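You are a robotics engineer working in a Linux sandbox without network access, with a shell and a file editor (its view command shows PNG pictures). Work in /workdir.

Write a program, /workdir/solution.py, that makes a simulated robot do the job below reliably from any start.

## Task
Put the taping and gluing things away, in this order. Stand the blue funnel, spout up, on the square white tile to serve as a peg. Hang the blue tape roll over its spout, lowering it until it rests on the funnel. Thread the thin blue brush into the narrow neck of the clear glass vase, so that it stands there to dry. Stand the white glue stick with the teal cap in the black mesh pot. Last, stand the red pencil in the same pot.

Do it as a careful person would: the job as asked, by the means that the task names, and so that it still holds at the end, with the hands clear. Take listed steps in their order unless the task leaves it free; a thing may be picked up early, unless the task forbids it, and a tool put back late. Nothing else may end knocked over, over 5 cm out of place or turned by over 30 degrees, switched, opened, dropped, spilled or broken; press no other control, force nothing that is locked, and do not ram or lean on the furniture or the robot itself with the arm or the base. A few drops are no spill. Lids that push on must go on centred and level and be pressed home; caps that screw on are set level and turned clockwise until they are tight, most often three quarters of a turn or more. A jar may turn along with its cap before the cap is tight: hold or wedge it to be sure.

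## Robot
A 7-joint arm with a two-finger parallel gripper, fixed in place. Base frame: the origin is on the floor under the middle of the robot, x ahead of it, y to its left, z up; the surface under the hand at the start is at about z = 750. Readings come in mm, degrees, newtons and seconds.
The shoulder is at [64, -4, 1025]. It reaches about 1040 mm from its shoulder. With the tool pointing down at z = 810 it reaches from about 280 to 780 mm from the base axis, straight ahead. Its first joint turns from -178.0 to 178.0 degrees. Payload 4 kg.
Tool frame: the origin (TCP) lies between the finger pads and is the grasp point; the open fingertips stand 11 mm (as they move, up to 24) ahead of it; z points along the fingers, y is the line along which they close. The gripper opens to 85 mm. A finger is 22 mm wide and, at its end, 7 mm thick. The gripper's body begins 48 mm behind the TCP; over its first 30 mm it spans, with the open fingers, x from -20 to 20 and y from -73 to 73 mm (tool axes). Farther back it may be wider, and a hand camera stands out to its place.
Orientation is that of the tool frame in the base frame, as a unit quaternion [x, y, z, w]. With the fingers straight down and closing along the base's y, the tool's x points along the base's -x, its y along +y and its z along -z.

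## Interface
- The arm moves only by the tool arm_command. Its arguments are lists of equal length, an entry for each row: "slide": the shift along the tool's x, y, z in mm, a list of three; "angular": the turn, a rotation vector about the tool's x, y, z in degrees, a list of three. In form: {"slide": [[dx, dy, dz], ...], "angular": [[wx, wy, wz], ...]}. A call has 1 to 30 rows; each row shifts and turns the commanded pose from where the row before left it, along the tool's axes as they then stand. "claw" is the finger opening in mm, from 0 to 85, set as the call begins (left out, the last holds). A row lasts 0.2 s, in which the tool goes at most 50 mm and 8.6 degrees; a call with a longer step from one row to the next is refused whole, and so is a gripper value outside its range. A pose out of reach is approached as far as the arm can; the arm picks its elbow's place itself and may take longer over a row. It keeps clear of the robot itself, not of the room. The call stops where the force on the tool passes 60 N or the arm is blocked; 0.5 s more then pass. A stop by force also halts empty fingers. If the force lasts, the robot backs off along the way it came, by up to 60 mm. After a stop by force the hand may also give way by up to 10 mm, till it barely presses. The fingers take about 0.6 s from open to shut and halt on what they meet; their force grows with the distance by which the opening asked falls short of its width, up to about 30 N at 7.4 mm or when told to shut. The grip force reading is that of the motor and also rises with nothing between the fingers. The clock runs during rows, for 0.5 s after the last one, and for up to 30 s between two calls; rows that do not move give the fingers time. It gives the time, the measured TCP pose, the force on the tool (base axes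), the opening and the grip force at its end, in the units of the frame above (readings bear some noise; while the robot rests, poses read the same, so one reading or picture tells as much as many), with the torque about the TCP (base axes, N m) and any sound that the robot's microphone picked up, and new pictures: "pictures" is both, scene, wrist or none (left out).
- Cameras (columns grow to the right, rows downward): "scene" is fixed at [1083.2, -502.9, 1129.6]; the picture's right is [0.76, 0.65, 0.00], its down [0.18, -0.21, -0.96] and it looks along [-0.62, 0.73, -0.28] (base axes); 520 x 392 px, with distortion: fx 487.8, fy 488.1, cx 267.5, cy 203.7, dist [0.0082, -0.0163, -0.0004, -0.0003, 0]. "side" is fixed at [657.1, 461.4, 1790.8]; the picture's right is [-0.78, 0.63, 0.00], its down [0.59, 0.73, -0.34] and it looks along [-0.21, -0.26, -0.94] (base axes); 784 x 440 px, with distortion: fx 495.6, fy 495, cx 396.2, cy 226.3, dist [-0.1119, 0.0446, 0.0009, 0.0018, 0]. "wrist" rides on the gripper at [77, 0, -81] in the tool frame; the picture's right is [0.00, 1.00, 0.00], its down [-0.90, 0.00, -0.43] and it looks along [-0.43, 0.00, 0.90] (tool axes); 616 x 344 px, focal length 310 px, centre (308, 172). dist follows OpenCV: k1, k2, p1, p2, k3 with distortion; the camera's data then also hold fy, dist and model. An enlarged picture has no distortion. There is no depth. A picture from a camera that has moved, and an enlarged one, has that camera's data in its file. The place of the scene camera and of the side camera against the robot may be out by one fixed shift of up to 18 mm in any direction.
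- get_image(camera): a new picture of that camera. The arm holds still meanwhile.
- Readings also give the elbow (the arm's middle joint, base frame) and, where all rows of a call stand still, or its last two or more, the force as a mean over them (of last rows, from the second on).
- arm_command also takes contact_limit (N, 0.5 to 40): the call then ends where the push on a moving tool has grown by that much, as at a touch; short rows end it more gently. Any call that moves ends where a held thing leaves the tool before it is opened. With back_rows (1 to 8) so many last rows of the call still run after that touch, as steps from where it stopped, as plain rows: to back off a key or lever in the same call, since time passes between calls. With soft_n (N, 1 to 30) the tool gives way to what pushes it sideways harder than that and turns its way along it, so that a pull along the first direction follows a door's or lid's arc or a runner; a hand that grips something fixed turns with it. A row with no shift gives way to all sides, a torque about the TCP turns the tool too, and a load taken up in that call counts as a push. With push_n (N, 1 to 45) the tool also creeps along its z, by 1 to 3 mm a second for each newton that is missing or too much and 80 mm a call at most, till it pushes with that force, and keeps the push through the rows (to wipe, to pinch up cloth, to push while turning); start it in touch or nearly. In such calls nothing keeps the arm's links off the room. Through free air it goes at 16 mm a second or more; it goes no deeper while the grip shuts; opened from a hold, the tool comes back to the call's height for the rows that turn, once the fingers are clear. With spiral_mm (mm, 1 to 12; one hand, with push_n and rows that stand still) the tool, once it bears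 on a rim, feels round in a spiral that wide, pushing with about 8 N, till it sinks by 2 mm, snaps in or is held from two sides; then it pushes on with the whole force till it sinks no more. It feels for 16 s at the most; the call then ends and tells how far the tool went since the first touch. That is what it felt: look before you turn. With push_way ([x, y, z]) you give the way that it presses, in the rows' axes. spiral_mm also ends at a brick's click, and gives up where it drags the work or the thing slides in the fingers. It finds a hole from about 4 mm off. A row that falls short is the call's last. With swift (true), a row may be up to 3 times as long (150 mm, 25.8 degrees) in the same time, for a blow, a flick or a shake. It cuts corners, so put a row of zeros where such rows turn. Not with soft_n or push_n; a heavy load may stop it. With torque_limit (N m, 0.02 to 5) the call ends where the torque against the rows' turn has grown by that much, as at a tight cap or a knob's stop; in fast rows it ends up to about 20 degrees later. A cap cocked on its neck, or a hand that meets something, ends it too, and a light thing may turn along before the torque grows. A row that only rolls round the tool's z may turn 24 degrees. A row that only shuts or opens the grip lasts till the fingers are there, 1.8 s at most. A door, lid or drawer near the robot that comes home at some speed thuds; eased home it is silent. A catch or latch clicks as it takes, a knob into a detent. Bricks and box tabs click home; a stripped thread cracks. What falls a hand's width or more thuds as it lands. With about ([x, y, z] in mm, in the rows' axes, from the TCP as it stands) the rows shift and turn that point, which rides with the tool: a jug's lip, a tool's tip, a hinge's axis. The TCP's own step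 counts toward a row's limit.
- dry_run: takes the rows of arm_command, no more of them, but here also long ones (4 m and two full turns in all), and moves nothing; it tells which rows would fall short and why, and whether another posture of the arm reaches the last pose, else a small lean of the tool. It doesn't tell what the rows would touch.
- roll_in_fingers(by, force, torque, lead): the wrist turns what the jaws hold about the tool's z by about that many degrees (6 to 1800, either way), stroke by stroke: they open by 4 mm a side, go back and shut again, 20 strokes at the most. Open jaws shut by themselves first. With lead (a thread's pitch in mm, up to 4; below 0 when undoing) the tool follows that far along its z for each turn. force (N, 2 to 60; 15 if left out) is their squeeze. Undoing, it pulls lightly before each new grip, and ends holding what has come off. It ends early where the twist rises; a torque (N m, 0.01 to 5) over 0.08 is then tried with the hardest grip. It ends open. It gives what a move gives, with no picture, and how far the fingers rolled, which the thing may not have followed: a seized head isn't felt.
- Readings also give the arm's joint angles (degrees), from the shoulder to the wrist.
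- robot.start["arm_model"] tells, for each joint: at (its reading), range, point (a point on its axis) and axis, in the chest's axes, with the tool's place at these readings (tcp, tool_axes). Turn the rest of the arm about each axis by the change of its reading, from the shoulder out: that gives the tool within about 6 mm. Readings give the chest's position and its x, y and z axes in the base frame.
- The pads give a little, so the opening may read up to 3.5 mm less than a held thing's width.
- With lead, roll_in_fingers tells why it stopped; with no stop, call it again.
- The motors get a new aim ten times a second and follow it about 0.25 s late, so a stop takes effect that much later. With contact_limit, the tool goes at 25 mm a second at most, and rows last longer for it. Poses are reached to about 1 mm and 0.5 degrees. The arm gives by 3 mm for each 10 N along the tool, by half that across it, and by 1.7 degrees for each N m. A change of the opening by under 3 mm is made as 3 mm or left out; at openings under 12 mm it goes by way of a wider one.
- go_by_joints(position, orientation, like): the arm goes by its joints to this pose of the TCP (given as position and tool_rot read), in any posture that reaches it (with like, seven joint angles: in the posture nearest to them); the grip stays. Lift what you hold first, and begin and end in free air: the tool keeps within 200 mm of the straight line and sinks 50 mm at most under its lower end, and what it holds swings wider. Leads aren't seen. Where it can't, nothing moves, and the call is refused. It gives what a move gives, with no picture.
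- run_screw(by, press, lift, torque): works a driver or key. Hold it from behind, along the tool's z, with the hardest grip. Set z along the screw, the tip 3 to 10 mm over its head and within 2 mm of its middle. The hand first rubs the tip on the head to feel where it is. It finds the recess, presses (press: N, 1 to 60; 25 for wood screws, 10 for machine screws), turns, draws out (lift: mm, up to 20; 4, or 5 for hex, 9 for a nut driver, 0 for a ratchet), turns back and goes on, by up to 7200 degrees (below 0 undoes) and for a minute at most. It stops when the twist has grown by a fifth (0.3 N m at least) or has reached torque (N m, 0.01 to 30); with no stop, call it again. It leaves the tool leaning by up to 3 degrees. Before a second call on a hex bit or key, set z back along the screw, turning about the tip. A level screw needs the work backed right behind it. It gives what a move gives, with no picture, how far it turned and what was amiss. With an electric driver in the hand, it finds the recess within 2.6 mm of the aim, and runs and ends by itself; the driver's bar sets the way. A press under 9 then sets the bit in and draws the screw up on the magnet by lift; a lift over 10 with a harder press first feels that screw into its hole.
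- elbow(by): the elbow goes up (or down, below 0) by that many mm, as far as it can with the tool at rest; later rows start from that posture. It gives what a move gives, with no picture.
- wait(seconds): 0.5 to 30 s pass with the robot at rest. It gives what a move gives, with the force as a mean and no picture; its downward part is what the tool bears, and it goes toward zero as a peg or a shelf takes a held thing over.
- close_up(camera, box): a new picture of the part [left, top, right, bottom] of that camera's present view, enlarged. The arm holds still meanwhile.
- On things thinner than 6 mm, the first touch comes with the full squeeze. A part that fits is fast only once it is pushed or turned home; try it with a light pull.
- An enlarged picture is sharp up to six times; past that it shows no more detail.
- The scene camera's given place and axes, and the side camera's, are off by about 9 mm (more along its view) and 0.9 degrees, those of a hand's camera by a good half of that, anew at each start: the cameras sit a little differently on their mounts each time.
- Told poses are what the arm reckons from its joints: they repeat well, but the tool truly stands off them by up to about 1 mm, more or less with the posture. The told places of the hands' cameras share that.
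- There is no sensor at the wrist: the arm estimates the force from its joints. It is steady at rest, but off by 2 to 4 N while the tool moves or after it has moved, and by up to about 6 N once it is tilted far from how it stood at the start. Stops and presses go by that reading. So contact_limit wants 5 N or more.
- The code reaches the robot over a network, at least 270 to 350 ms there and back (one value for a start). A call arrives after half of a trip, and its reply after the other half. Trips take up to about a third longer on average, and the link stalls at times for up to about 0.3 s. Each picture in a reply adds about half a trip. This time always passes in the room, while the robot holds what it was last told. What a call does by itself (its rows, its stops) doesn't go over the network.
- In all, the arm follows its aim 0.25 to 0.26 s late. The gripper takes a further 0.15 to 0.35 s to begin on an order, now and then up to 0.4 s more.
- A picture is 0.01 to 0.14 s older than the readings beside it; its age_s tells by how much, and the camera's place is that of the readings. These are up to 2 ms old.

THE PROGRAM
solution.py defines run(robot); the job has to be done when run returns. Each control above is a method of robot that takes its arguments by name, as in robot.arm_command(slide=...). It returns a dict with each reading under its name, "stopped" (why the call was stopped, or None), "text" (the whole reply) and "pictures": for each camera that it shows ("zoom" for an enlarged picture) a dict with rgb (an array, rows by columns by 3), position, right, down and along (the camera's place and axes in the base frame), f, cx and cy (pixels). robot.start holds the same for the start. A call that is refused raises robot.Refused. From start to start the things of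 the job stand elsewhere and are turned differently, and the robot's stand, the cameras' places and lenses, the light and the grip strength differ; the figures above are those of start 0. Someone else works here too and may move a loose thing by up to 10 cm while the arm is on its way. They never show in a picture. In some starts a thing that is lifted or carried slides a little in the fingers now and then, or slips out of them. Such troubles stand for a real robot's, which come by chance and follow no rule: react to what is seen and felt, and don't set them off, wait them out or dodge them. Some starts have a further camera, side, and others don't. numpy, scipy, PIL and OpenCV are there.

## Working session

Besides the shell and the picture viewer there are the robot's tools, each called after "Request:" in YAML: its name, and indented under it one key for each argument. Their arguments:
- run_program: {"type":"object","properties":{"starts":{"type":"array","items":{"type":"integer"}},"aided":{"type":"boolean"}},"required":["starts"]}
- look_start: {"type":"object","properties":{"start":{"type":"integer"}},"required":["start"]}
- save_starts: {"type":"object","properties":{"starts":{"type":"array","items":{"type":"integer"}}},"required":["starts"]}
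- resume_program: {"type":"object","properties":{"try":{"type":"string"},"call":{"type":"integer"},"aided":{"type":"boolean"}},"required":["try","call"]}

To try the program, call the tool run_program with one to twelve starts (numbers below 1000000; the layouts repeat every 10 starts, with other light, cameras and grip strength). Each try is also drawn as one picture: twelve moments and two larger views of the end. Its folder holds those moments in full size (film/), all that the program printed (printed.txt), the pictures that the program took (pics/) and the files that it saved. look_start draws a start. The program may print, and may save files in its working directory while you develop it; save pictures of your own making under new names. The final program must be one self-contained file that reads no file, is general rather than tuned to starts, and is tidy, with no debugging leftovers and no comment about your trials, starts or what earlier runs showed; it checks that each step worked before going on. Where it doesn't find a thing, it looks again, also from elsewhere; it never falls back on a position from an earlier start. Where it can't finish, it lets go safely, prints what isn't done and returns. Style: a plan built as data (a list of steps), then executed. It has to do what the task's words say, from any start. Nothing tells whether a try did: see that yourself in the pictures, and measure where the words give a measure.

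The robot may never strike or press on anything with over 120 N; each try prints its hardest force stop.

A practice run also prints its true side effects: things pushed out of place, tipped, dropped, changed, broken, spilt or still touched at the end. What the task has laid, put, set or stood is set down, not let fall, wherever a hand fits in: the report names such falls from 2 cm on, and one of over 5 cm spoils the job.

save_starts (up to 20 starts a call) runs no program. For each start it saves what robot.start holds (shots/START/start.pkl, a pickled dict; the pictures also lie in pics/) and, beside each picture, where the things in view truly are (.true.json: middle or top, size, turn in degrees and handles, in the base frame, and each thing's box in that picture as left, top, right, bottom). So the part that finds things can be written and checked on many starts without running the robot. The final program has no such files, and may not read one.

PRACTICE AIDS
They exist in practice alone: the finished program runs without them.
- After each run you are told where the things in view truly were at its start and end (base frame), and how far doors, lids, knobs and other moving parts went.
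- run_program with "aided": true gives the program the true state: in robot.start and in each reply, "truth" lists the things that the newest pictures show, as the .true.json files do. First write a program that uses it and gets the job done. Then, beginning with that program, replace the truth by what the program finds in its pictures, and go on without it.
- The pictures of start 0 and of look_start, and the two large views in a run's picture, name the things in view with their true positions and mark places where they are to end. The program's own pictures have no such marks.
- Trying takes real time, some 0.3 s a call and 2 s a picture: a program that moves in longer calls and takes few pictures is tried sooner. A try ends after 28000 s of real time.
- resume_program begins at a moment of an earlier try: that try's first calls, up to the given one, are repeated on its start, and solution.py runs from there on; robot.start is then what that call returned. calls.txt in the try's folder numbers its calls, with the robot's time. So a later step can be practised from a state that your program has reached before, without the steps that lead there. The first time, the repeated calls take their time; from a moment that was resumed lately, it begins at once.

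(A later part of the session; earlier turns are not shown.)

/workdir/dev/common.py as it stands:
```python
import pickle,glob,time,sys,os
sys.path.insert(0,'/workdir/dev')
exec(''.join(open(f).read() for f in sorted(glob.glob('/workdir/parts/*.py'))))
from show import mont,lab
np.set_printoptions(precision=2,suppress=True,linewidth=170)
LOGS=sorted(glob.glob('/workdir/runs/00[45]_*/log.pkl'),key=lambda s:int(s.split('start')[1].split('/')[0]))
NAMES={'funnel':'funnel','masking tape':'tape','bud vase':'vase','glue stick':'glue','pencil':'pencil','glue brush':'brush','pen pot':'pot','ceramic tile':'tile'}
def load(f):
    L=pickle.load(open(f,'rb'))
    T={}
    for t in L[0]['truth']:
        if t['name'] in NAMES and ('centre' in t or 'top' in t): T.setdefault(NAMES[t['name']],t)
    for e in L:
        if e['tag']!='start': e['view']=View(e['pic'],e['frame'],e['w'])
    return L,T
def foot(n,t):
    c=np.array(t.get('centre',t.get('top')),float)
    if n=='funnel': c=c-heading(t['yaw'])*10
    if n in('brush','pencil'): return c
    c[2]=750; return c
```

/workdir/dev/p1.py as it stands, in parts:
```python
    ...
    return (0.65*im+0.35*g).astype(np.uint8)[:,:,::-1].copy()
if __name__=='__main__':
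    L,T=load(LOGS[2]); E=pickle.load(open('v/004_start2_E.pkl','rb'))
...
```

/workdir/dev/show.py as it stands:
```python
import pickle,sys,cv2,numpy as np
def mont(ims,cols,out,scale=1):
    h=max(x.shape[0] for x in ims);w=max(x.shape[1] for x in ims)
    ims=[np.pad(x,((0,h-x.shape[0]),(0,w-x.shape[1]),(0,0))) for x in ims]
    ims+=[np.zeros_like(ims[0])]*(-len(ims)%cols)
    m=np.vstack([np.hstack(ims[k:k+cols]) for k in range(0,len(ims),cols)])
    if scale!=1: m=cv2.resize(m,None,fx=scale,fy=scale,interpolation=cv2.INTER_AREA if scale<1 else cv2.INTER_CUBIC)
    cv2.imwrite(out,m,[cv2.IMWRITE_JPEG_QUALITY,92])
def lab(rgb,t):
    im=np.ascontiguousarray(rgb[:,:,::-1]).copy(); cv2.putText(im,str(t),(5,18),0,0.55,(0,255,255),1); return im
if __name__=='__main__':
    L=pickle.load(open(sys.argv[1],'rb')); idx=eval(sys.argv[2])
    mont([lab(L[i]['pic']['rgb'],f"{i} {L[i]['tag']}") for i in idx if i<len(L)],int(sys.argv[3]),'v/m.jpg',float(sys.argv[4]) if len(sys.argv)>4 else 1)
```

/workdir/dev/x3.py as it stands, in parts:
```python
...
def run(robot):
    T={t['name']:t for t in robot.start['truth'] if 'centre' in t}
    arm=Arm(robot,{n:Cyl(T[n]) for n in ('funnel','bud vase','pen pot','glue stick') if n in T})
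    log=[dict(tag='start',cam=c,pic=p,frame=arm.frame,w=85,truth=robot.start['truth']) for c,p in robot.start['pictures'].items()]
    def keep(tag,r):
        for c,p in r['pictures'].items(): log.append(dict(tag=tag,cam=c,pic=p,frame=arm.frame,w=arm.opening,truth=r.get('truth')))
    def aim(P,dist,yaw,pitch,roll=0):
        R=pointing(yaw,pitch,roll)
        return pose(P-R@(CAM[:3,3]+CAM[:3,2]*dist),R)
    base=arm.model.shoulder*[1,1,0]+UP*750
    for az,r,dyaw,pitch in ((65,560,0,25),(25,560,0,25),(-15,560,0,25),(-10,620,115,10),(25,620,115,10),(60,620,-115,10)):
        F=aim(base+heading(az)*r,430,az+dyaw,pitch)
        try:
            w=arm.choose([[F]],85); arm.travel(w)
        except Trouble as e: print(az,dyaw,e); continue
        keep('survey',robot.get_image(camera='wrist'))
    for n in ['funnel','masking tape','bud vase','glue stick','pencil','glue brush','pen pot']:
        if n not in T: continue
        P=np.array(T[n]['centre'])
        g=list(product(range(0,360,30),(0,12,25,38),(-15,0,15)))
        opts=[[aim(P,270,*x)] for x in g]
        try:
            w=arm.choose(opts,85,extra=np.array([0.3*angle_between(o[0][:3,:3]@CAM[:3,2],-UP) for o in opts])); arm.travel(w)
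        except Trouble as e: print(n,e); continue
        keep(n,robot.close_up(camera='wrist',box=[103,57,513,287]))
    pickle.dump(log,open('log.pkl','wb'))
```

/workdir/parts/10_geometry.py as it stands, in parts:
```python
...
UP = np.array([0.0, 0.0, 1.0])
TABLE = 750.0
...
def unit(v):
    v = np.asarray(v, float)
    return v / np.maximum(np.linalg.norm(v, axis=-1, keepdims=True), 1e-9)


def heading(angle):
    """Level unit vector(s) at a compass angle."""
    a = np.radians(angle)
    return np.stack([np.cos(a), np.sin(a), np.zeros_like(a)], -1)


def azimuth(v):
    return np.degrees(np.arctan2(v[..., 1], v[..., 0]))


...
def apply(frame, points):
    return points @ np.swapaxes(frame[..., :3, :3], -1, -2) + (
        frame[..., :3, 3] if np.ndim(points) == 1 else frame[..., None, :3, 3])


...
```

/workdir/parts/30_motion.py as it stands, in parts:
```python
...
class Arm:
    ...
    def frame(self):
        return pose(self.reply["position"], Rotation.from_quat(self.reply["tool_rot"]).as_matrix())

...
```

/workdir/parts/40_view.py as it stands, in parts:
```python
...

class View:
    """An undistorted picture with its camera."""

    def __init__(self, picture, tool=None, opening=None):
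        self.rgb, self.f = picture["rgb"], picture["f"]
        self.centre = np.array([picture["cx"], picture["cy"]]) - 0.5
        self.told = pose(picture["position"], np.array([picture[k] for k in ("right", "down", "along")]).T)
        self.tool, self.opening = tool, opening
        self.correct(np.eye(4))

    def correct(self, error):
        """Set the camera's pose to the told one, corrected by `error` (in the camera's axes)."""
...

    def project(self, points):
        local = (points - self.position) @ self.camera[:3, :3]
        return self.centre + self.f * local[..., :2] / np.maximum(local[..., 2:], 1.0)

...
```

View /workdir/v/m.jpg

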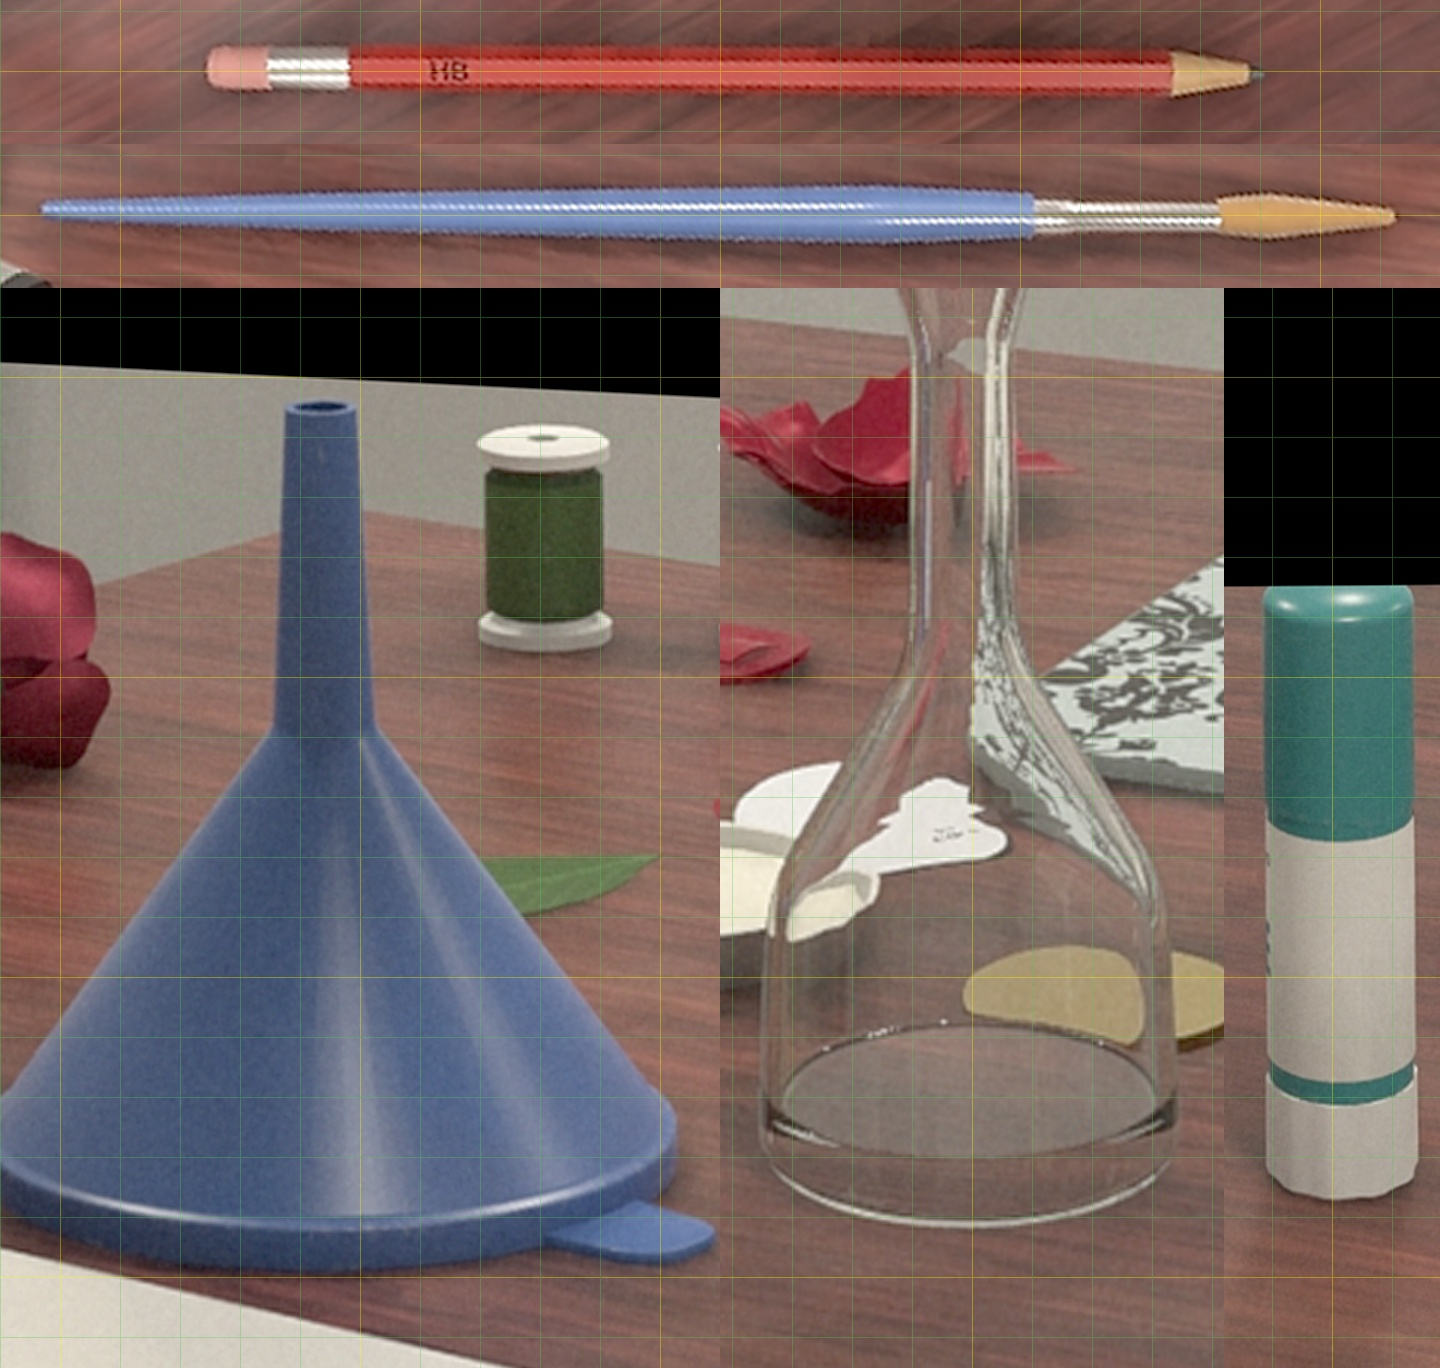

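```bash
cd /workdir && cat >> dev/common.py <<'EOF'
def loadc(f):
    L,T=load(f); E=pickle.load(open('/workdir/v/'+f.split('/')[-2]+'_E.pkl','rb'))
    for e in L:
        if 'view' in e: e['view'].correct(E)
    return L,T
EOF
cat > dev/col.py <<'EOF'
exec(open('/workdir/dev/common.py').read())
S={}
def samp(k,v,P):
    uv=np.round(v.project(P)).astype(int); ok=(uv[:,0]>0)&(uv[:,0]<615)&(uv[:,1]>0)&(uv[:,1]<343); uv=uv[ok]; uv=uv[v.free[uv[:,1],uv[:,0]]>0]
    S.setdefault(k,[]).append(v.rgb[uv[:,1],uv[:,0]].astype(float))
for f in LOGS:
    L,T=loadc(f)
    for e in L:
        if 'view' not in e: continue
        v=e['view']; ring=heading(np.arange(0,360,20.))
        samp('tape',v,foot('tape',T['tape'])+ring*48+UP*25)
        samp('card',v,foot('tape',T['tape'])+ring*39.5+UP*25)
        samp('funnel',v,foot('funnel',T['funnel'])+ring*30+UP*42)
        samp('cap',v,foot('glue',T['glue'])+ring*6+UP*85)
        samp('tile',v,foot('tile',T['tile'])+ring*85+UP*8)
        samp('potfloor',v,foot('pot',T['pot'])+ring*20+UP*3)
        samp('potrim',v,foot('pot',T['pot'])+ring*38.7+UP*97)
        d=heading(T['pencil']['yaw']);c=foot('pencil',T['pencil']);n=np.cross(UP,d)
        samp('pencil',v,c+np.arange(-55,70,8)[:,None]*d)
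        samp('table',v,c+np.arange(-55,70,8)[:,None]*d+n*12)
        samp('wood',v,c+np.arange(77,82,2)[:,None]*d)
        samp('ferr',v,c+np.arange(-72,-64,2)[:,None]*d)
        d=heading(T['brush']['yaw']);c=foot('brush',T['brush'])
        samp('brush',v,c+np.arange(-70,45,8)[:,None]*d)
        samp('brist',v,c+np.arange(87,100,3)[:,None]*d)
for k,a in S.items():
    a=np.vstack(a)+8; l=np.log(a); p=lambda x:np.percentile(x,[3,15,50,85,97])
    print('%-9s'%k,'r-g',p(l[:,0]-l[:,1]),'b-g',p(l[:,2]-l[:,1]),'max',p(a.max(1)-8).astype(int))
EOF
python3 dev/col.py
```

```text
tape      r-g [-0.45 -0.39 -0.31 -0.25 -0.19] b-g [0.38 0.42 0.47 0.53 0.56] max [136 150 163 189 215]
card      r-g [0.03 0.06 0.11 0.14 0.17] b-g [-0.25 -0.21 -0.15 -0.06  0.03] max [150 175 196 221 250]
funnel    r-g [-0.37 -0.32 -0.27 -0.18 -0.05] b-g [0.37 0.43 0.49 0.53 0.56] max [ 93 111 133 158 178]
cap       r-g [-0.77 -0.69 -0.6  -0.37 -0.15] b-g [-0.05 -0.03  0.01  0.04  0.06] max [ 98 123 146 180 220]
tile      r-g [-0.04  0.    0.03  0.06  0.07] b-g [-0.1  -0.07 -0.03  0.    0.01] max [211 219 237 255 255]
potfloor  r-g [-0.05 -0.01  0.04  0.08  0.13] b-g [-0.08 -0.05 -0.02  0.03  0.05] max [ 34  53  76 102 126]
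potrim    r-g [-0.03  0.02  0.07  0.14  0.27] b-g [-0.11 -0.06 -0.02  0.02  0.05] max [ 39  56  76  99 128]
pencil    r-g [0.6  0.8  0.93 1.03 1.17] b-g [-0.14 -0.11 -0.07 -0.02  0.01] max [128 153 184 214 241]
table     r-g [0.17 0.3  0.45 0.54 0.61] b-g [-0.16 -0.12 -0.07 -0.02  0.01] max [ 75  87 106 129 156]
wood      r-g [0.18 0.21 0.25 0.29 0.31] b-g [-0.43 -0.4  -0.34 -0.3  -0.27] max [143 167 202 234 251]
ferr      r-g [-0.02  0.    0.02  0.07  0.09] b-g [-0.07 -0.05 -0.01  0.    0.02] max [135 160 214 255 255]
brush     r-g [-0.29 -0.24 -0.17 -0.11 -0.07] b-g [0.19 0.26 0.33 0.38 0.42] max [128 151 178 213 243]
brist     r-g [0.23 0.26 0.31 0.36 0.39] b-g [-0.58 -0.55 -0.47 -0.39 -0.28] max [ 83 122 155 194 215]
```

```bash
cd /workdir && python3 - <<'EOF'
s=open('parts/40_view.py').read()
s=s.replace('''class View:
    """An undistorted picture with its camera."""
''','''def ramp(x, low, high):
    return np.clip((x - low) / (high - low), 0, 1)


def colour_map(rgb, name):
    """How well each pixel fits a colour, from 0 to 1."""
    r, g, b = np.moveaxis(np.log(rgb.astype(np.float32) + 8), -1, 0)
    grey = ramp(np.hypot(r - g, b - g), 0.3, 0.16)
    bright = rgb.max(-1).astype(np.float32)
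    return {"blue": ramp(b - r, 0.18, 0.42) * ramp(b - g, 0.08, 0.22),
            "teal": ramp(g - r, 0.12, 0.32) * ramp(np.abs(b - g), 0.25, 0.12),
            "red": ramp(r - g, 0.45, 0.9),
            "tan": ramp(g - b, 0.15, 0.28) * ramp(r - g, 0.08, 0.16),
            "pale": grey * ramp(bright, 90, 140),
            "dark": grey * ramp(bright, 140, 100)}[name]


def edge_map(rgb):
    """Each pixel's edge direction as a double-angle vector: near 1 long on a clear edge, near 0 elsewhere."""
    smooth = cv2.GaussianBlur(np.sqrt(rgb.astype(np.float32)), (0, 0), 0.7)
    gx, gy = (cv2.Scharr(smooth, cv2.CV_32F, dx, 1 - dx) for dx in (1, 0))
    xx, yy, xy = (cv2.GaussianBlur(p.sum(-1), (0, 0), 0.7) for p in (gx * gx, gy * gy, gx * gy))
    strength = cv2.dilate(xx + yy, np.ones((5, 5))) + 4 * np.median(xx + yy) + 1e-3
    return np.stack([xx - yy, 2 * xy], -1) / strength[..., None]


class View:
    """An undistorted picture with its camera."""
''')
s=s.replace('''        self.tool, self.opening = tool, opening
''','''        self.tool, self.opening, self.maps = tool, opening, {}
''')
s=s.replace('''    def project(self, points):
''','''    def map(self, name, blur):
        """The edge map or a colour map, blurred by about so many pixels."""
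        level = int(np.clip(np.round(2 * np.log2(max(blur, 0.5))), -2, 7))
        if name not in self.maps:
            self.maps[name] = edge_map(self.rgb) if name == "edge" else colour_map(self.rgb, name)
        if (name, level) not in self.maps:
            sigma = 2 ** (level / 2)
            gain = np.hypot(1, sigma / 1.5) if name == "edge" else 1
            self.maps[name, level] = np.float32(gain) * cv2.GaussianBlur(self.maps[name], (0, 0), sigma)
        return self.maps[name, level]

    def sees(self, points):
        u, v = np.moveaxis(np.round(self.project(points)).astype(int), -1, 0)
        rows, columns = self.free.shape
        return self.free[np.clip(v, 0, rows - 1), np.clip(u, 0, columns - 1)] > 0

    def project(self, points):
''')
open('parts/40_view.py','w').write(s)
EOF
cat > parts/50_shapes.py <<'EOF'
# ---------------------------------------------------------------- shapes
# All loose things are round about an axis. A shape is a list of probes, each a
# place on it where a picture should show an edge or a colour (or, with a negative
# weight, should not): (what, weight, radius, height, angle, slope, outward).
# The angle counts from the side that faces the camera. A probe with a slope lies
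# on the outline. With `outward` set it shows only where a wall of that slope does.

def ring(what, radius, height, weight=1.0, count=16, outward=np.nan):
    return [(what, weight, radius, height, a, np.nan, outward)
            for a in (np.arange(count) + 0.5) * 2 * np.pi / count]


def outline(what, profile, count, weight=1.0, beyond=0.0):
    radii, heights = np.array(profile, float).T
    at = heights[0] + (np.arange(count) + 0.5) / count * (heights[-1] - heights[0])
    slopes = np.interp(at + 0.5, heights, radii) - np.interp(at - 0.5, heights, radii)
    return [(what, weight, np.interp(z, heights, radii) + beyond, z, side, slope, np.nan)
            for z, slope in zip(at, slopes) for side in (-1, 1)]


def spine(what, low, high, count, weight=1.0, radius=0.0):
    return [(what, weight, radius, z, 0, np.nan, 0 if radius else np.nan)
            for z in low + (np.arange(count) + 0.5) / count * (high - low)]


class Shape:
    def __init__(self, solid, probes, mark=None, enough=0.3):
        """`solid` lists cylinders (radius, from, to); `mark` is a colour and where on the axis it shows."""
        self.solid, self.mark, self.enough = solid, mark, enough
        self.length, self.radius = solid[-1][2], max(s[0] for s in solid)
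        self.groups = {what: np.array([p[1:] for p in probes if p[0] == what], np.float32).T
                       for what in dict.fromkeys(p[0] for p in probes)}
        self.weight = sum(max(p[1], 0) for p in probes)

    def evidence(self, view, origins, axes, blur):
        """Summed evidence, and summed weight of the probes in sight, for poses of the shape in one view."""
        origin = ((origins - view.position) @ view.camera[:3, :3]).astype(np.float32)[:, None]
        axis = (axes @ view.camera[:3, :3]).astype(np.float32)[:, None]
        rise = -np.sum(origin * axis, -1)
        front = -origin - rise[..., None] * axis
        apart = np.maximum(np.linalg.norm(front, axis=-1), 1e-3)
        front = front / apart[..., None]
        flank = np.cross(axis, front)
        pixels = blur * view.f / np.median(np.linalg.norm(origin + axis * self.length / 2, axis=-1))
        total, seen = 0, 0
        for what, (weight, radius, height, angle, slope, outward) in self.groups.items():
            rim = np.isnan(slope)
            lean = np.nan_to_num(slope)
            cos = np.where(rim, np.cos(angle), (radius + lean * (rise - height)) / apart)
            sin = np.where(rim, np.sin(angle), angle * np.sqrt(np.maximum(1 - cos ** 2, 0)))
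            hidden = (np.abs(cos) > 1) | (apart * cos - radius - outward * (rise - height) < 0)
            spoke = cos[..., None] * front + sin[..., None] * flank
            point = origin + radius[:, None] * spoke + height[:, None] * axis
            flat = point[..., :2] / np.maximum(point[..., 2:], 1)
            where = (view.centre + view.f * flat).astype(np.float32)
            shown = cv2.remap(view.free, where, None, cv2.INTER_NEAREST) * ~hidden
            value = cv2.remap(view.map(what, pixels), where, None, cv2.INTER_LINEAR)
            if what == "edge":
                along = np.where(rim[:, None], cos[..., None] * flank - sin[..., None] * front,
                                 lean[:, None] * spoke + axis)
                x, y = np.moveaxis(along[..., :2] - flat * along[..., 2:], -1, 0)
                value = -(value[..., 0] * (x * x - y * y) + value[..., 1] * 2 * x * y) / (x * x + y * y + 1e-6)
            total = total + (value * shown) @ weight
            seen = seen + shown @ np.maximum(weight, 0)
        return total, seen

    def score(self, views, origins, axes, blur):
        """How well each pose fits the views: about 0 by chance, 1 at the most."""
        axes = np.broadcast_to(axes, origins.shape)
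        total, seen = np.zeros(len(origins)), np.full(len(origins), 0.25 * self.weight)
        for view in views:
            ends = origins[:, None] + axes[:, None] * (self.length * np.array([0.1, 0.5, 0.9]))[:, None]
            near = np.flatnonzero(view.sees(ends).any(1) | (len(origins) < 700))
            for part in np.split(near, np.arange(4000, len(near), 4000)) if len(near) else ():
                more, weight = self.evidence(view, origins[part], axes[part], blur)
                total[part] += more
                seen[part] += weight
        return total / seen


CONE = [(55, 8), (9, 71)]
SPOUT = [(8.4, 73), (6, 124)]
HANDLE = [(1.3, 0), (2.4, 30), (3.2, 60), (4, 100), (4.7, 135), (4.4, 150), (3.7, 165)]
FLASK = [(34.5, 5), (34.5, 20), (33.5, 37), (31, 47), (21, 66), (10.5, 80)]
NECK = [(8.8, 86), (8.5, 132), (11, 146)]

SHAPES = {
    "funnel": Shape(
        [(78, 0, 6), (52, 6, 22), (42, 22, 40), (28, 40, 58), (15, 58, 72), (9, 72, 125)],
        ring("edge", 57.3, 3, count=24, outward=-0.73) + outline("edge", CONE, 5) + outline("edge", SPOUT, 5)
        + ring("edge", 6, 125, 0.5, 12) + ring("blue", 50, 15, 0.7, 12, -0.73) + ring("blue", 25, 49, 0.7, 8, -0.73)
        + spine("blue", 80, 120, 4, 1, 7) + ring("blue", 66, 0, -0.5, 12, -0.73), ("blue", 50), 0.4),
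    "tape": Shape(
        [(56, 0, 25)],
        ring("edge", 56, 25, 0.7, 20) + ring("edge", 41, 25, 1, 20) + ring("edge", 38, 25, 0.7, 20)
        + ring("edge", 56, 0, 0.7, 20, 0) + ring("blue", 48.5, 25, 1.5, 16) + ring("blue", 36, 25, -0.5), None, 0.35),
    "vase": Shape(
        [(35, 0, 55), (26, 55, 80), (13, 80, 150)],
        ring("edge", 12.3, 149, 1, 20) + ring("edge", 9.8, 149, 0.7, 20) + ring("edge", 32.5, 10.5, 0.7, 20)
        + ring("edge", 34.3, 2, 0.7, 20, 0) + outline("edge", FLASK, 7, 0.7) + outline("edge", NECK, 6), None, 0.15),
    "pot": Shape(
        [(40, 0, 98)],
        ring("edge", 40, 97, 1, 24) + ring("edge", 37.3, 97, 0.6, 24) + ring("edge", 39.5, 4, 0.7, 20)
        + outline("edge", [(39, 10), (39, 88)], 5, 0.7) + ring("dark", 38.7, 96, 0.7) + ring("dark", 24, 3, 0.7, 10)
        + ring("dark", 50, 0, -0.7, 12, 0), None, 0.3),
    "glue": Shape(
        [(12.5, 0, 97)],
        outline("edge", [(12.3, 2), (12.3, 92)], 7) + ring("edge", 12, 94, 0.7, 12) + ring("edge", 12.3, 59, 1, 8, 0)
        + ring("edge", 12.3, 0, 0.7, 8, 0) + ring("teal", 7, 90, 0.6, 6) + spine("teal", 63, 90, 4, 1.5, 12)
        + spine("pale", 24, 56, 4, 1.2, 12) + spine("pale", 2, 12, 2, 1, 12) + ring("teal", 19, 96, -0.4, 8, 0.3),
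        ("teal", 80), 0.3),
    "brush": Shape(
        [(5, 0, 225)],
        outline("edge", HANDLE, 14, 0.6) + outline("edge", [(3, 167), (2.6, 196), (3.5, 205), (1, 225)], 5, 0.5)
        + spine("blue", 1, 165, 24) + outline("blue", HANDLE, 8, -0.6, 5) + spine("blue", -8, -1, 3, -1)
        + spine("blue", 166.5, 174, 3, -1) + spine("blue", 158, 165, 3) + spine("pale", 168, 195, 4, 0.5)
        + spine("tan", 198, 220, 5), ("blue", 120), 0.35),
    "pencil": Shape(
        [(4, 0, 176)],
        outline("edge", [(3.8, 1), (3.8, 160)], 14, 0.6) + outline("edge", [(3.7, 161), (1.3, 174)], 2, 0.6)
        + spine("red", 25, 160, 20, 1.5) + outline("red", [(3.8, 25), (3.8, 160)], 10, -0.75, 4)
        + spine("pale", 11, 23, 4) + spine("red", 11, 23, 4, -1) + spine("tan", 162, 172, 4)
        + spine("red", 162, 172, 4, -1), ("red", 90), 0.3),
}


@dataclass
class Thing:
    """A shape at a pose: the middle of its foot (or lower end), and its axis."""
    shape: Shape
    origin: np.ndarray
    axis: np.ndarray = field(default_factory=UP.copy)
    score: float = 0.0

    def at(self, height):
        return self.origin + height * self.axis

    @property
    def middle(self):
        return self.at(self.shape.length / 2)

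    @property
    def upright(self):
        return self.axis[2] > 0.7

    def moved(self, frame):
        return Thing(self.shape, apply(frame, self.origin), frame[:3, :3] @ self.axis, self.score)

    def distance(self, points):
        along = (points - self.origin) @ self.axis
        across = np.linalg.norm(points - self.origin - along[..., None] * self.axis, axis=-1)
        return np.min([np.hypot(np.maximum(across - radius, 0), along - np.clip(along, low, high))
                       for radius, low, high in self.shape.solid], 0)


def refine(thing, views, shifts, spins=(), coarse=3.0, fine=0.2, pivot=None):
    """Best fit near a pose; it may shift along `shifts` and turn about `spins` through a point of its axis."""
    shape, shifts = thing.shape, np.reshape(shifts, (-1, 3))
    pivot = shape.length / 2 if pivot is None else pivot
    lever = max(pivot, shape.length - pivot, shape.radius)
    reach = 2 if len(shifts) + len(spins) < 4 else 1
    grid = np.array(list(product(range(-reach, reach + 1), repeat=len(shifts) + len(spins))), float)
    step, walks = coarse, 0
    while step >= fine:
        spin = step / lever * grid[:, len(shifts):] @ np.reshape(spins, (-1, 3))
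        axes = unit(thing.axis + np.cross(spin, thing.axis))
        origins = thing.at(pivot) + step * grid[:, :len(shifts)] @ shifts - pivot * axes
        scores = shape.score(views, origins, axes, max(0.6 * step, 0.45))
        best = int(np.argmax(scores - 1e-6 * np.abs(grid).sum(1)))
        thing = Thing(shape, origins[best], axes[best], scores[best])
        walks += 1
        if np.abs(grid[best]).max() < reach or walks > 4:
            step, walks = step / 2, 0
    return thing


LEVEL = np.eye(3)[:2]


def patch(centre, radius, step):
    """Level grid of points in a disc."""
    ticks = np.arange(-radius // step, radius // step + 1) * step
    grid = np.stack(np.meshgrid(ticks, ticks, [0.0]), -1).reshape(-1, 3)
    return centre + grid[np.linalg.norm(grid, axis=1) <= radius]


def colour_at(views, points, name, blur):
    """Mean fit to a colour at points in space, over the views that see them."""
    total, count = np.zeros(len(points)), np.full(len(points), 0.3)
    for view in views:
        seen = view.sees(points)
        u, v = np.round(view.project(points[seen])).astype(int).T
        total[seen] += view.map(name, blur * view.f / (view.position[2] - TABLE))[v, u]
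        count += seen
    return total / count


def peaks(origins, scores, count, apart=15.0):
    """Indices of the best-scoring places that lie well apart."""
    scores, found = scores.copy(), []
    for _ in range(min(count, len(scores))):
        found.append(int(np.argmax(scores)))
        scores[np.linalg.norm(origins - origins[found[-1]], axis=1) < apart] = -np.inf
    return found


def find_standing(shape, views, places):
    """The best fit of the shape standing on one of the places."""
    if shape.mark:
        colour = colour_at(views, places + shape.mark[1] * UP, shape.mark[0], 2)
        places = places[np.argsort(-colour)[:6000]]
    scores = shape.score(views, places, UP, 2.0)
    fits = [refine(Thing(shape, places[i]), views, LEVEL, coarse=1.6) for i in peaks(places, scores, 4)]
    return max(fits, key=lambda t: t.score)


def find_lying(shape, views, places):
    """The best fit of a long shape lying over one of the places."""
    colour, height = shape.mark
    places = places + shape.radius * UP
    stripe = colour_at(views, places, colour, 1) - 0.8 * colour_at(views, places, colour, 2.5 * shape.radius)
    places = places[np.argsort(-stripe)[:700]]
    axes = np.tile(heading(np.arange(0, 360, 3.0)), (len(places), 1))
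    origins = np.repeat(places, 120, 0) - height * axes
    scores = shape.score(views, origins, axes, 2.0)
    fits = [refine(Thing(shape, origins[i], axes[i]), views, LEVEL, [UP]) for i in peaks(origins, scores, 4)]
    return max(fits, key=lambda t: t.score)


EOF
cat > dev/d1.py <<'EOF'
exec(open('/workdir/dev/common.py').read())
area=patch(np.array([60,0,750.]),900,3.0); rel=area-[60,0,0]
area=area[(np.hypot(rel[:,0],rel[:,1])>220)&(azimuth(rel)>-45)&(azimuth(rel)<95)]
def err(n,th,T):
    if n in('brush','pencil'):
        d=heading(T[n]['yaw']); e=th.at(112.5 if n=='brush' else 86)-foot(n,T[n])
        return '%5.1f %5.1f %4.1f'%(e@d,e@np.cross(UP,d),(azimuth(th.axis)-T[n]['yaw']+180)%360-180)
    e=th.origin-foot(n,T[n]); return '%5.1f %5.1f     '%(e[0],e[1])
if __name__=='__main__':
  for f in LOGS[int(sys.argv[1])::int(sys.argv[2])]:
    L,T=loadc(f); V=[e['view'] for e in L if e['tag']=='survey']
    for n,sh in SHAPES.items():
        t=time.time(); fn=find_lying if n in('brush','pencil') else find_standing
        th=fn(sh,V,area); dt=time.time()-t
        far=area[np.linalg.norm((area-foot(n,T[n]))[:,:2],axis=1)>(150 if fn is find_lying else 50)]
        th2=fn(sh,V,far)
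        c=[e['view'] for e in L if NAMES.get(e['tag'])==n]
        loc=patch(foot(n,T[n])*[1,1,0]+UP*750,130,3.0)
        th3=fn(sh,c,loc); th4=fn(sh,c,loc[np.linalg.norm((loc-foot(n,T[n]))[:,:2],axis=1)>(90 if fn is find_lying else 25)])
        print('%-7s'%n,f.split('start')[1][:2].strip('/'),'survey',err(n,th,T),'%.2f next %.2f %.1fs'%(th.score,th2.score,dt),'| close',err(n,th3,T),'%.2f next %.2f'%(th3.score,th4.score),flush=True)
EOF
export OMP_NUM_THREADS=1 OPENBLAS_NUM_THREADS=1; timeout 280 python3 dev/d1.py 0 8 > v/o0.txt & timeout 280 python3 dev/d1.py 3 9 > v/o1.txt; wait; sort v/o0.txt v/o1.txt
```

```text
brush   0 survey  -0.1   0.0  0.4 0.79 next 0.30 2.8s | close  -1.0   0.2 -0.2 0.71 next 0.44
brush   16 survey  -2.8  -1.0 -1.0 0.68 next 0.27 3.4s | close  -0.8  -0.8 -0.3 0.65 next 0.45
brush   3 survey  -0.5   0.1  0.6 0.73 next 0.24 3.5s | close  -0.8  -0.4  0.2 0.70 next 0.50
brush   8 survey  -0.1  -0.2  0.1 0.74 next 0.26 3.7s | close  -2.0  -0.1 -0.0 0.71 next 0.58
funnel  0 survey   0.4   1.7      0.54 next 0.19 0.9s | close   0.0  -0.4      0.43 next 0.41
funnel  16 survey   0.4   0.5      0.54 next 0.18 0.4s | close   0.2  -0.8      0.46 next 0.20
funnel  3 survey   0.7   0.7      0.58 next 0.16 0.6s | close   0.8  -0.4      0.46 next 0.21
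funnel  8 survey  -0.0  -1.2      0.59 next 0.16 0.5s | close  -0.6  -1.2      0.49 next 0.23
glue    0 survey   0.0  -0.2      0.64 next 0.29 0.4s | close   0.4  -0.6      0.35 next 0.28
glue    16 survey  -0.2  -0.2      0.58 next 0.18 0.4s | close   0.8  -0.8      0.33 next 0.21
glue    3 survey  -0.8   0.6      0.67 next 0.29 0.3s | close  -0.6   0.6      0.33 next 0.29
glue    8 survey  -0.4   0.4      0.64 next 0.17 0.3s | close  -0.4  -0.4      0.33 next 0.18
pencil  0 survey  -1.4   0.6  0.0 0.67 next 0.35 2.6s | close  -2.3   1.7  0.0 0.62 next 0.29
pencil  16 survey  -1.2  -1.1 -0.2 0.66 next 0.40 2.4s | close  -1.1   1.0 -0.2 0.67 next 0.37
pencil  3 survey  -1.8   1.4 -0.2 0.73 next 0.38 2.3s | close  -3.0   2.2  0.0 0.59 next 0.28
pencil  8 survey  -0.0   0.3  0.0 0.76 next 0.35 3.1s | close  -0.3   1.1  0.0 0.70 next 0.40
pot     0 survey   0.2   0.0      0.50 next 0.24 2.7s | close   1.4   0.2      0.41 next 0.13
pot     16 survey   0.4   0.4      0.48 next 0.23 2.7s | close   1.4   0.0      0.43 next 0.22
pot     3 survey  -0.6   0.6      0.49 next 0.22 2.7s | close  -0.6   1.0      0.48 next 0.20
pot     8 survey  -0.2   0.4      0.48 next 0.24 2.7s | close   0.6   0.2      0.43 next 0.19
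tape    0 survey  -0.2   0.0      0.65 next 0.25 2.7s | close   0.0  -0.4      0.66 next 0.12
tape    16 survey   1.0   0.0      0.67 next 0.25 3.1s | close   1.2   0.2      0.66 next 0.11
tape    3 survey  -1.2   0.0      0.67 next 0.23 2.6s | close  -1.2   0.0      0.66 next 0.11
tape    8 survey  -0.6  -0.6      0.67 next 0.23 2.8s | close  -0.8  -0.6      0.67 next 0.14
vase    0 survey   0.0   0.6      0.25 next 0.22 3.0s | close   0.8   0.0      0.29 next 0.13
vase    16 survey   0.4  -0.6      0.26 next 0.19 2.7s | close   0.4  -0.6      0.23 next 0.09
vase    3 survey  -0.6  -0.6      0.32 next 0.18 2.8s | close  -0.8  -0.4      0.24 next 0.20
vase    8 survey  -0.4   0.2      0.24 next 0.21 2.8s | close  -0.8  -0.8      0.24 next 0.15
```

```bash
cd /workdir && cat > dev/e1.py <<'EOF'
exec(open('/workdir/dev/common.py').read())
D=[loadc(f) for f in LOGS]
out=[]
for n,R,H in (('vase',42,156),('pot',46,104),('glue',18,102),('funnel',62,130)):
    rs=np.arange(1,R,0.5); zs=np.arange(-4,H,1.0); A=np.zeros((2,len(zs),len(rs))); W=A.copy()
    ph=(np.arange(24)+.5)*2*np.pi/24
    for L,T in D:
        V=[e['view'] for e in L if 'view' in e]
        o=refine(Thing(SHAPES[n],foot(n,T[n])),V,LEVEL,coarse=0.8).origin
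        for v in V:
            C=v.position-o; a=np.arctan2(C[1],C[0])
            Z,Rr,P=np.meshgrid(zs,rs,ph+a,indexing='ij')
            X=o+np.stack([Rr*np.cos(P),Rr*np.sin(P),Z],-1); t=np.stack([-np.sin(P),np.cos(P),0*P],-1)
            u=v.project(X); d=v.project(X+0.1*t)-u; ok=v.sees(X)
            m=cv2.remap(v.map('edge',0.5),u.reshape(len(zs),-1,2).astype(np.float32),None,cv2.INTER_LINEAR).reshape(u.shape)
            x,y=d[...,0],d[...,1]; val=-(m[...,0]*(x*x-y*y)+m[...,1]*2*x*y)/(x*x+y*y+1e-12)
            for k,sel in enumerate((np.cos(ph)>0,np.cos(ph)<0)):
                A[k]+=(val*ok)[...,sel].sum(-1); W[k]+=ok[...,sel].sum(-1)
    A/=W
    for k in (0,1):
        from scipy.ndimage import maximum_filter
        i,j=np.nonzero((A[k]==maximum_filter(A[k],(7,5)))&(A[k]>0.1)); o=np.argsort(-A[k][i,j])[:9]
        print(n,'near' if k==0 else 'far',[(float(rs[j[x]]),float(zs[i[x]]),round(float(A[k][i[x],j[x]]),2)) for x in o])
EOF
timeout 550 python3 dev/e1.py
```

```text
vase near [(9.5, 148.0, 0.43), (12.0, 150.0, 0.38), (32.0, 43.0, 0.29), (35.0, 7.0, 0.29), (6.0, 139.0, 0.29), (34.5, 16.0, 0.28), (6.5, 109.0, 0.18), (11.0, 97.0, 0.18), (11.0, 92.0, 0.18)]
vase far [(9.0, 151.0, 0.43), (12.0, 149.0, 0.35), (32.5, 39.0, 0.27), (32.0, 44.0, 0.27), (37.0, 0.0, 0.22), (6.0, 140.0, 0.19), (22.0, 129.0, 0.18), (5.5, 155.0, 0.18), (7.0, 80.0, 0.15)]
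pot near [(40.5, 9.0, 0.55), (39.0, 95.0, 0.49), (32.5, 78.0, 0.22), (33.0, 73.0, 0.21), (45.5, 54.0, 0.2), (44.5, 60.0, 0.2), (36.5, 44.0, 0.16), (35.5, 51.0, 0.16), (29.5, 99.0, 0.13)]
pot far [(37.5, 99.0, 0.59), (40.5, 7.0, 0.44), (41.5, 0.0, 0.44), (27.5, 103.0, 0.15), (29.5, 88.0, 0.15), (30.5, 81.0, 0.15), (32.0, 71.0, 0.13), (33.0, 64.0, 0.13), (33.5, 59.0, 0.13)]
glue near [(12.5, 1.0, 0.59), (12.5, 95.0, 0.58), (13.5, 62.0, 0.54), (13.0, 21.0, 0.4), (15.0, 25.0, 0.39), (13.0, 82.0, 0.34), (13.0, 78.0, 0.34), (14.5, 47.0, 0.28), (14.5, 38.0, 0.27)]
glue far [(12.5, 94.0, 0.72), (17.0, 25.0, 0.15), (17.5, 17.0, 0.15), (13.5, 14.0, 0.11), (13.5, 21.0, 0.1)]
funnel near [(58.0, 6.0, 0.68), (4.0, 125.0, 0.55), (8.5, 71.0, 0.25), (7.0, 100.0, 0.13)]
funnel far [(57.5, 6.0, 0.61), (3.5, 125.0, 0.58), (7.5, 92.0, 0.23), (5.0, 97.0, 0.23), (37.0, 115.0, 0.11)]
```

```bash
cd /workdir && cat > dev/v1.py <<'EOF'
exec(open('/workdir/dev/common.py').read())
area=patch(np.array([60,0,750.]),900,3.0); rel=area-[60,0,0]
area=area[(np.hypot(rel[:,0],rel[:,1])>220)&(azimuth(rel)>-45)&(azimuth(rel)<95)]
G={'lipo':ring("edge",12.2,149.5,1,20),'lipi':ring("edge",9.4,149.5,1,20),'throat':ring("edge",6,140,1,12),'floor':ring("edge",32.5,10.5,1,20),
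 'base':ring("edge",34.3,2,1,20,0),'belly':ring("edge",34.5,14,1,20,0),'shoulder':ring("edge",32.3,41,1,20),'flask':outline("edge",FLASK,7),'neck':outline("edge",NECK,6),
 'necki':outline("edge",[(6.3,86),(6,132),(8.5,146)],6),'blue':ring('blue',20,10,1,8),'pale':ring('pale',20,10,1,8),'dark':ring('dark',20,10,1,8),'tan':ring('tan',20,10,1,8),
 'darklip':ring('dark',11,149,1,12),'red':ring('red',20,10,1,8),'halo':ring('edge',19,149,1,16),'halo2':ring('edge',41,10,1,20),'inner':ring('edge',24,10,1,16)}
def edge_var(k,mode):
    def f(rgb):
        smooth = cv2.GaussianBlur(np.sqrt(rgb.astype(np.float32)), (0, 0), 0.7)
        gx, gy = (cv2.Scharr(smooth, cv2.CV_32F, dx, 1 - dx) for dx in (1, 0))
        xx, yy, xy = (cv2.GaussianBlur(p.sum(-1), (0, 0), 0.7) for p in (gx * gx, gy * gy, gx * gy))
        t=xx+yy; D=cv2.dilate(t, np.ones((5, 5)))
        s=(D if mode==0 else np.sqrt(D*t) if mode==1 else t)+k*np.median(t)+1e-3
        return np.stack([xx - yy, 2 * xy], -1) / s[..., None]
    return f
sh=Shape(SHAPES['vase'].solid,G['lipo']+G['lipi']+G['throat']+G['floor']+G['base']+G['shoulder']+G['flask']+G['neck'])
parts={k:Shape(sh.solid,p) for k,p in G.items()}
if __name__=='__main__':
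  for k,mode in eval(sys.argv[1]):
    edge_map=edge_var(k,mode); res=[]; X=[]
    for f in LOGS:
        L,T=loadc(f); V=[e['view'] for e in L if e['tag']=='survey']; o=foot('vase',T['vase'])
        sets=[(V,area)]+[([e['view']],patch(o,130,3.)) for e in L if 'view' in e and e['view'].sees(np.array([o,o+150*UP])).all() and (e['tag']!='survey')]
        for j,(vs,pl) in enumerate(sets):
            th=refine(Thing(sh,o),vs,LEVEL,coarse=0.8)
            pl=pl[np.linalg.norm(pl-o,axis=1)>20]; sc=sh.score(vs,pl,UP,2.)
            neg=[refine(Thing(sh,pl[i]),vs,LEVEL,coarse=1.6,fine=0.7) for i in peaks(pl,sc,8)]
            res.append((j==0,th.score,max(t.score for t in neg)))
            O=np.array([t.origin for t in [th]+neg])
            X.append((j==0,np.array([p.score(vs,O,UP,0.45) for p in parts.values()]).T))
    res=np.array(res); pickle.dump(X,open(f'v/X{k}_{mode}.pkl','wb'))
    for s in (1,0):
        r=res[res[:,0]==s]; print(k,mode,'survey' if s else 'single',len(r),'true',np.percentile(r[:,1],[0,20,50]),'false',np.percentile(r[:,2],[50,80,100]),'min ratio %.2f'%(r[:,1]/r[:,2]).min(),flush=True)
EOF
export OMP_NUM_THREADS=1 OPENBLAS_NUM_THREADS=1; timeout 560 python3 dev/v1.py "[(4,0),(1.5,0),(4,1)]" > v/o0.txt & timeout 560 python3 dev/v1.py "[(1.5,1),(3,2),(10,1)]" > v/o1.txt; wait; cat v/o0.txt v/o1.txt
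cat > dev/v2.py <<'EOF'
import pickle,glob,numpy as np
from scipy.optimize import minimize
np.set_printoptions(precision=2,suppress=True,linewidth=170)
names='lipo lipi throat floor base belly shoulder flask neck necki blue pale dark tan darklip red halo halo2 inner'.split()
for f in sorted(glob.glob('v/X*.pkl')):
    X=pickle.load(open(f,'rb')); P=np.array([x[0] for s,x in X]); N=np.vstack([x[1:] for s,x in X]); sv=np.array([s for s,x in X])
    def loss(w): return np.logaddexp(0,-(P@w[:-1]+w[-1])).mean()+2*np.logaddexp(0,N@w[:-1]+w[-1]).mean()+4e-4*(w[:-1]**2).sum()
    w=minimize(loss,np.zeros(P.shape[1]+1)).x; s=np.maximum(w[:-1],0).sum()
    print(f,'loss %.3f'%loss(w),'pos',np.percentile(P@w[:-1]/s,[0,10,50]),'neg',np.percentile(N@w[:-1]/s,[90,99,100]),dict(zip(names,np.round(w,1).tolist())))
EOF
python3 dev/v2.py
```

```text
4 0 survey 13 true [0.2  0.22 0.25] false [0.2  0.22 0.28] min ratio 0.72
4 0 single 15 true [0.22 0.27 0.28] false [0.1  0.16 0.19] min ratio 1.40
1.5 0 survey 13 true [0.22 0.26 0.27] false [0.21 0.23 0.29] min ratio 0.79
1.5 0 single 15 true [0.25 0.28 0.3 ] false [0.12 0.17 0.2 ] min ratio 1.36
4 1 survey 13 true [0.25 0.27 0.31] false [0.25 0.28 0.36] min ratio 0.70
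4 1 single 15 true [0.29 0.35 0.37] false [0.12 0.2  0.23] min ratio 1.56
1.5 1 survey 13 true [0.29 0.33 0.35] false [0.26 0.29 0.38] min ratio 0.78
1.5 1 single 15 true [0.34 0.38 0.4 ] false [0.14 0.22 0.25] min ratio 1.52
3 2 survey 13 true [0.33 0.37 0.42] false [0.36 0.41 0.52] min ratio 0.67
3 2 single 15 true [0.41 0.49 0.51] false [0.18 0.3  0.36] min ratio 1.48
10 1 survey 13 true [0.19 0.2  0.24] false [0.24 0.27 0.34] min ratio 0.60
10 1 single 15 true [0.23 0.29 0.32] false [0.11 0.18 0.22] min ratio 1.52
v/X1.5_0.pkl loss 0.102 pos [0.25 0.28 0.33] neg [0.1  0.13 0.18] {'lipo': 5.1, 'lipi': 4.8, 'throat': 4.0, 'floor': 0.4, 'base': 1.4, 'belly': -0.3, 'shoulder': 4.0, 'flask': 1.0, 'neck': 3.8, 'necki': 3.3, 'blue': -0.8, 'pale': 0.2, 'dark': 1.2, 'tan': -0.6, 'darklip': 5.9, 'red': -2.1, 'halo': 0.4, 'halo2': -1.5, 'inner': 0.3}
v/X1.5_1.pkl loss 0.077 pos [0.31 0.36 0.39] neg [0.12 0.16 0.2 ] {'lipo': 4.7, 'lipi': 4.3, 'throat': 3.7, 'floor': 0.7, 'base': 1.2, 'belly': -0.0, 'shoulder': 3.7, 'flask': 1.1, 'neck': 3.1, 'necki': 3.1, 'blue': -0.3, 'pale': -0.0, 'dark': 1.3, 'tan': -0.4, 'darklip': 5.1, 'red': -1.3, 'halo': 0.2, 'halo2': -1.3, 'inner': 0.4}
v/X10_1.pkl loss 0.097 pos [0.24 0.28 0.34] neg [0.1  0.14 0.15] {'lipo': 5.2, 'lipi': 4.4, 'throat': 3.2, 'floor': 0.2, 'base': 1.3, 'belly': 0.1, 'shoulder': 2.5, 'flask': 1.1, 'neck': 3.9, 'necki': 3.8, 'blue': -0.4, 'pale': -0.2, 'dark': 3.2, 'tan': -0.7, 'darklip': 5.9, 'red': -1.8, 'halo': -0.7, 'halo2': -1.2, 'inner': 0.7}
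v/X3_2.pkl loss 0.060 pos [0.36 0.42 0.46] neg [0.13 0.18 0.21] {'lipo': 4.6, 'lipi': 3.7, 'throat': 3.1, 'floor': 0.5, 'base': 0.7, 'belly': -0.1, 'shoulder': 3.2, 'flask': 1.3, 'neck': 2.4, 'necki': 3.2, 'blue': -0.2, 'pale': -0.5, 'dark': 1.5, 'tan': -0.3, 'darklip': 4.6, 'red': -0.8, 'halo': -0.2, 'halo2': -1.0, 'inner': 0.4}
v/X4_0.pkl loss 0.110 pos [0.23 0.26 0.31] neg [0.09 0.13 0.17] {'lipo': 5.3, 'lipi': 5.0, 'throat': 4.1, 'floor': 0.2, 'base': 1.3, 'belly': -0.3, 'shoulder': 3.8, 'flask': 1.5, 'neck': 4.0, 'necki': 3.7, 'blue': -0.8, 'pale': 0.3, 'dark': 1.5, 'tan': -0.7, 'darklip': 5.9, 'red': -1.9, 'halo': 0.1, 'halo2': -1.4, 'inner': 0.5}
v/X4_1.pkl loss 0.086 pos [0.28 0.33 0.36] neg [0.11 0.15 0.18] {'lipo': 5.1, 'lipi': 4.5, 'throat': 3.8, 'floor': 0.5, 'base': 1.2, 'belly': -0.1, 'shoulder': 3.5, 'flask': 1.3, 'neck': 3.5, 'necki': 3.5, 'blue': -0.3, 'pale': -0.1, 'dark': 1.4, 'tan': -0.5, 'darklip': 5.3, 'red': -1.4, 'halo': 0.0, 'halo2': -1.3, 'inner': 0.4}
```

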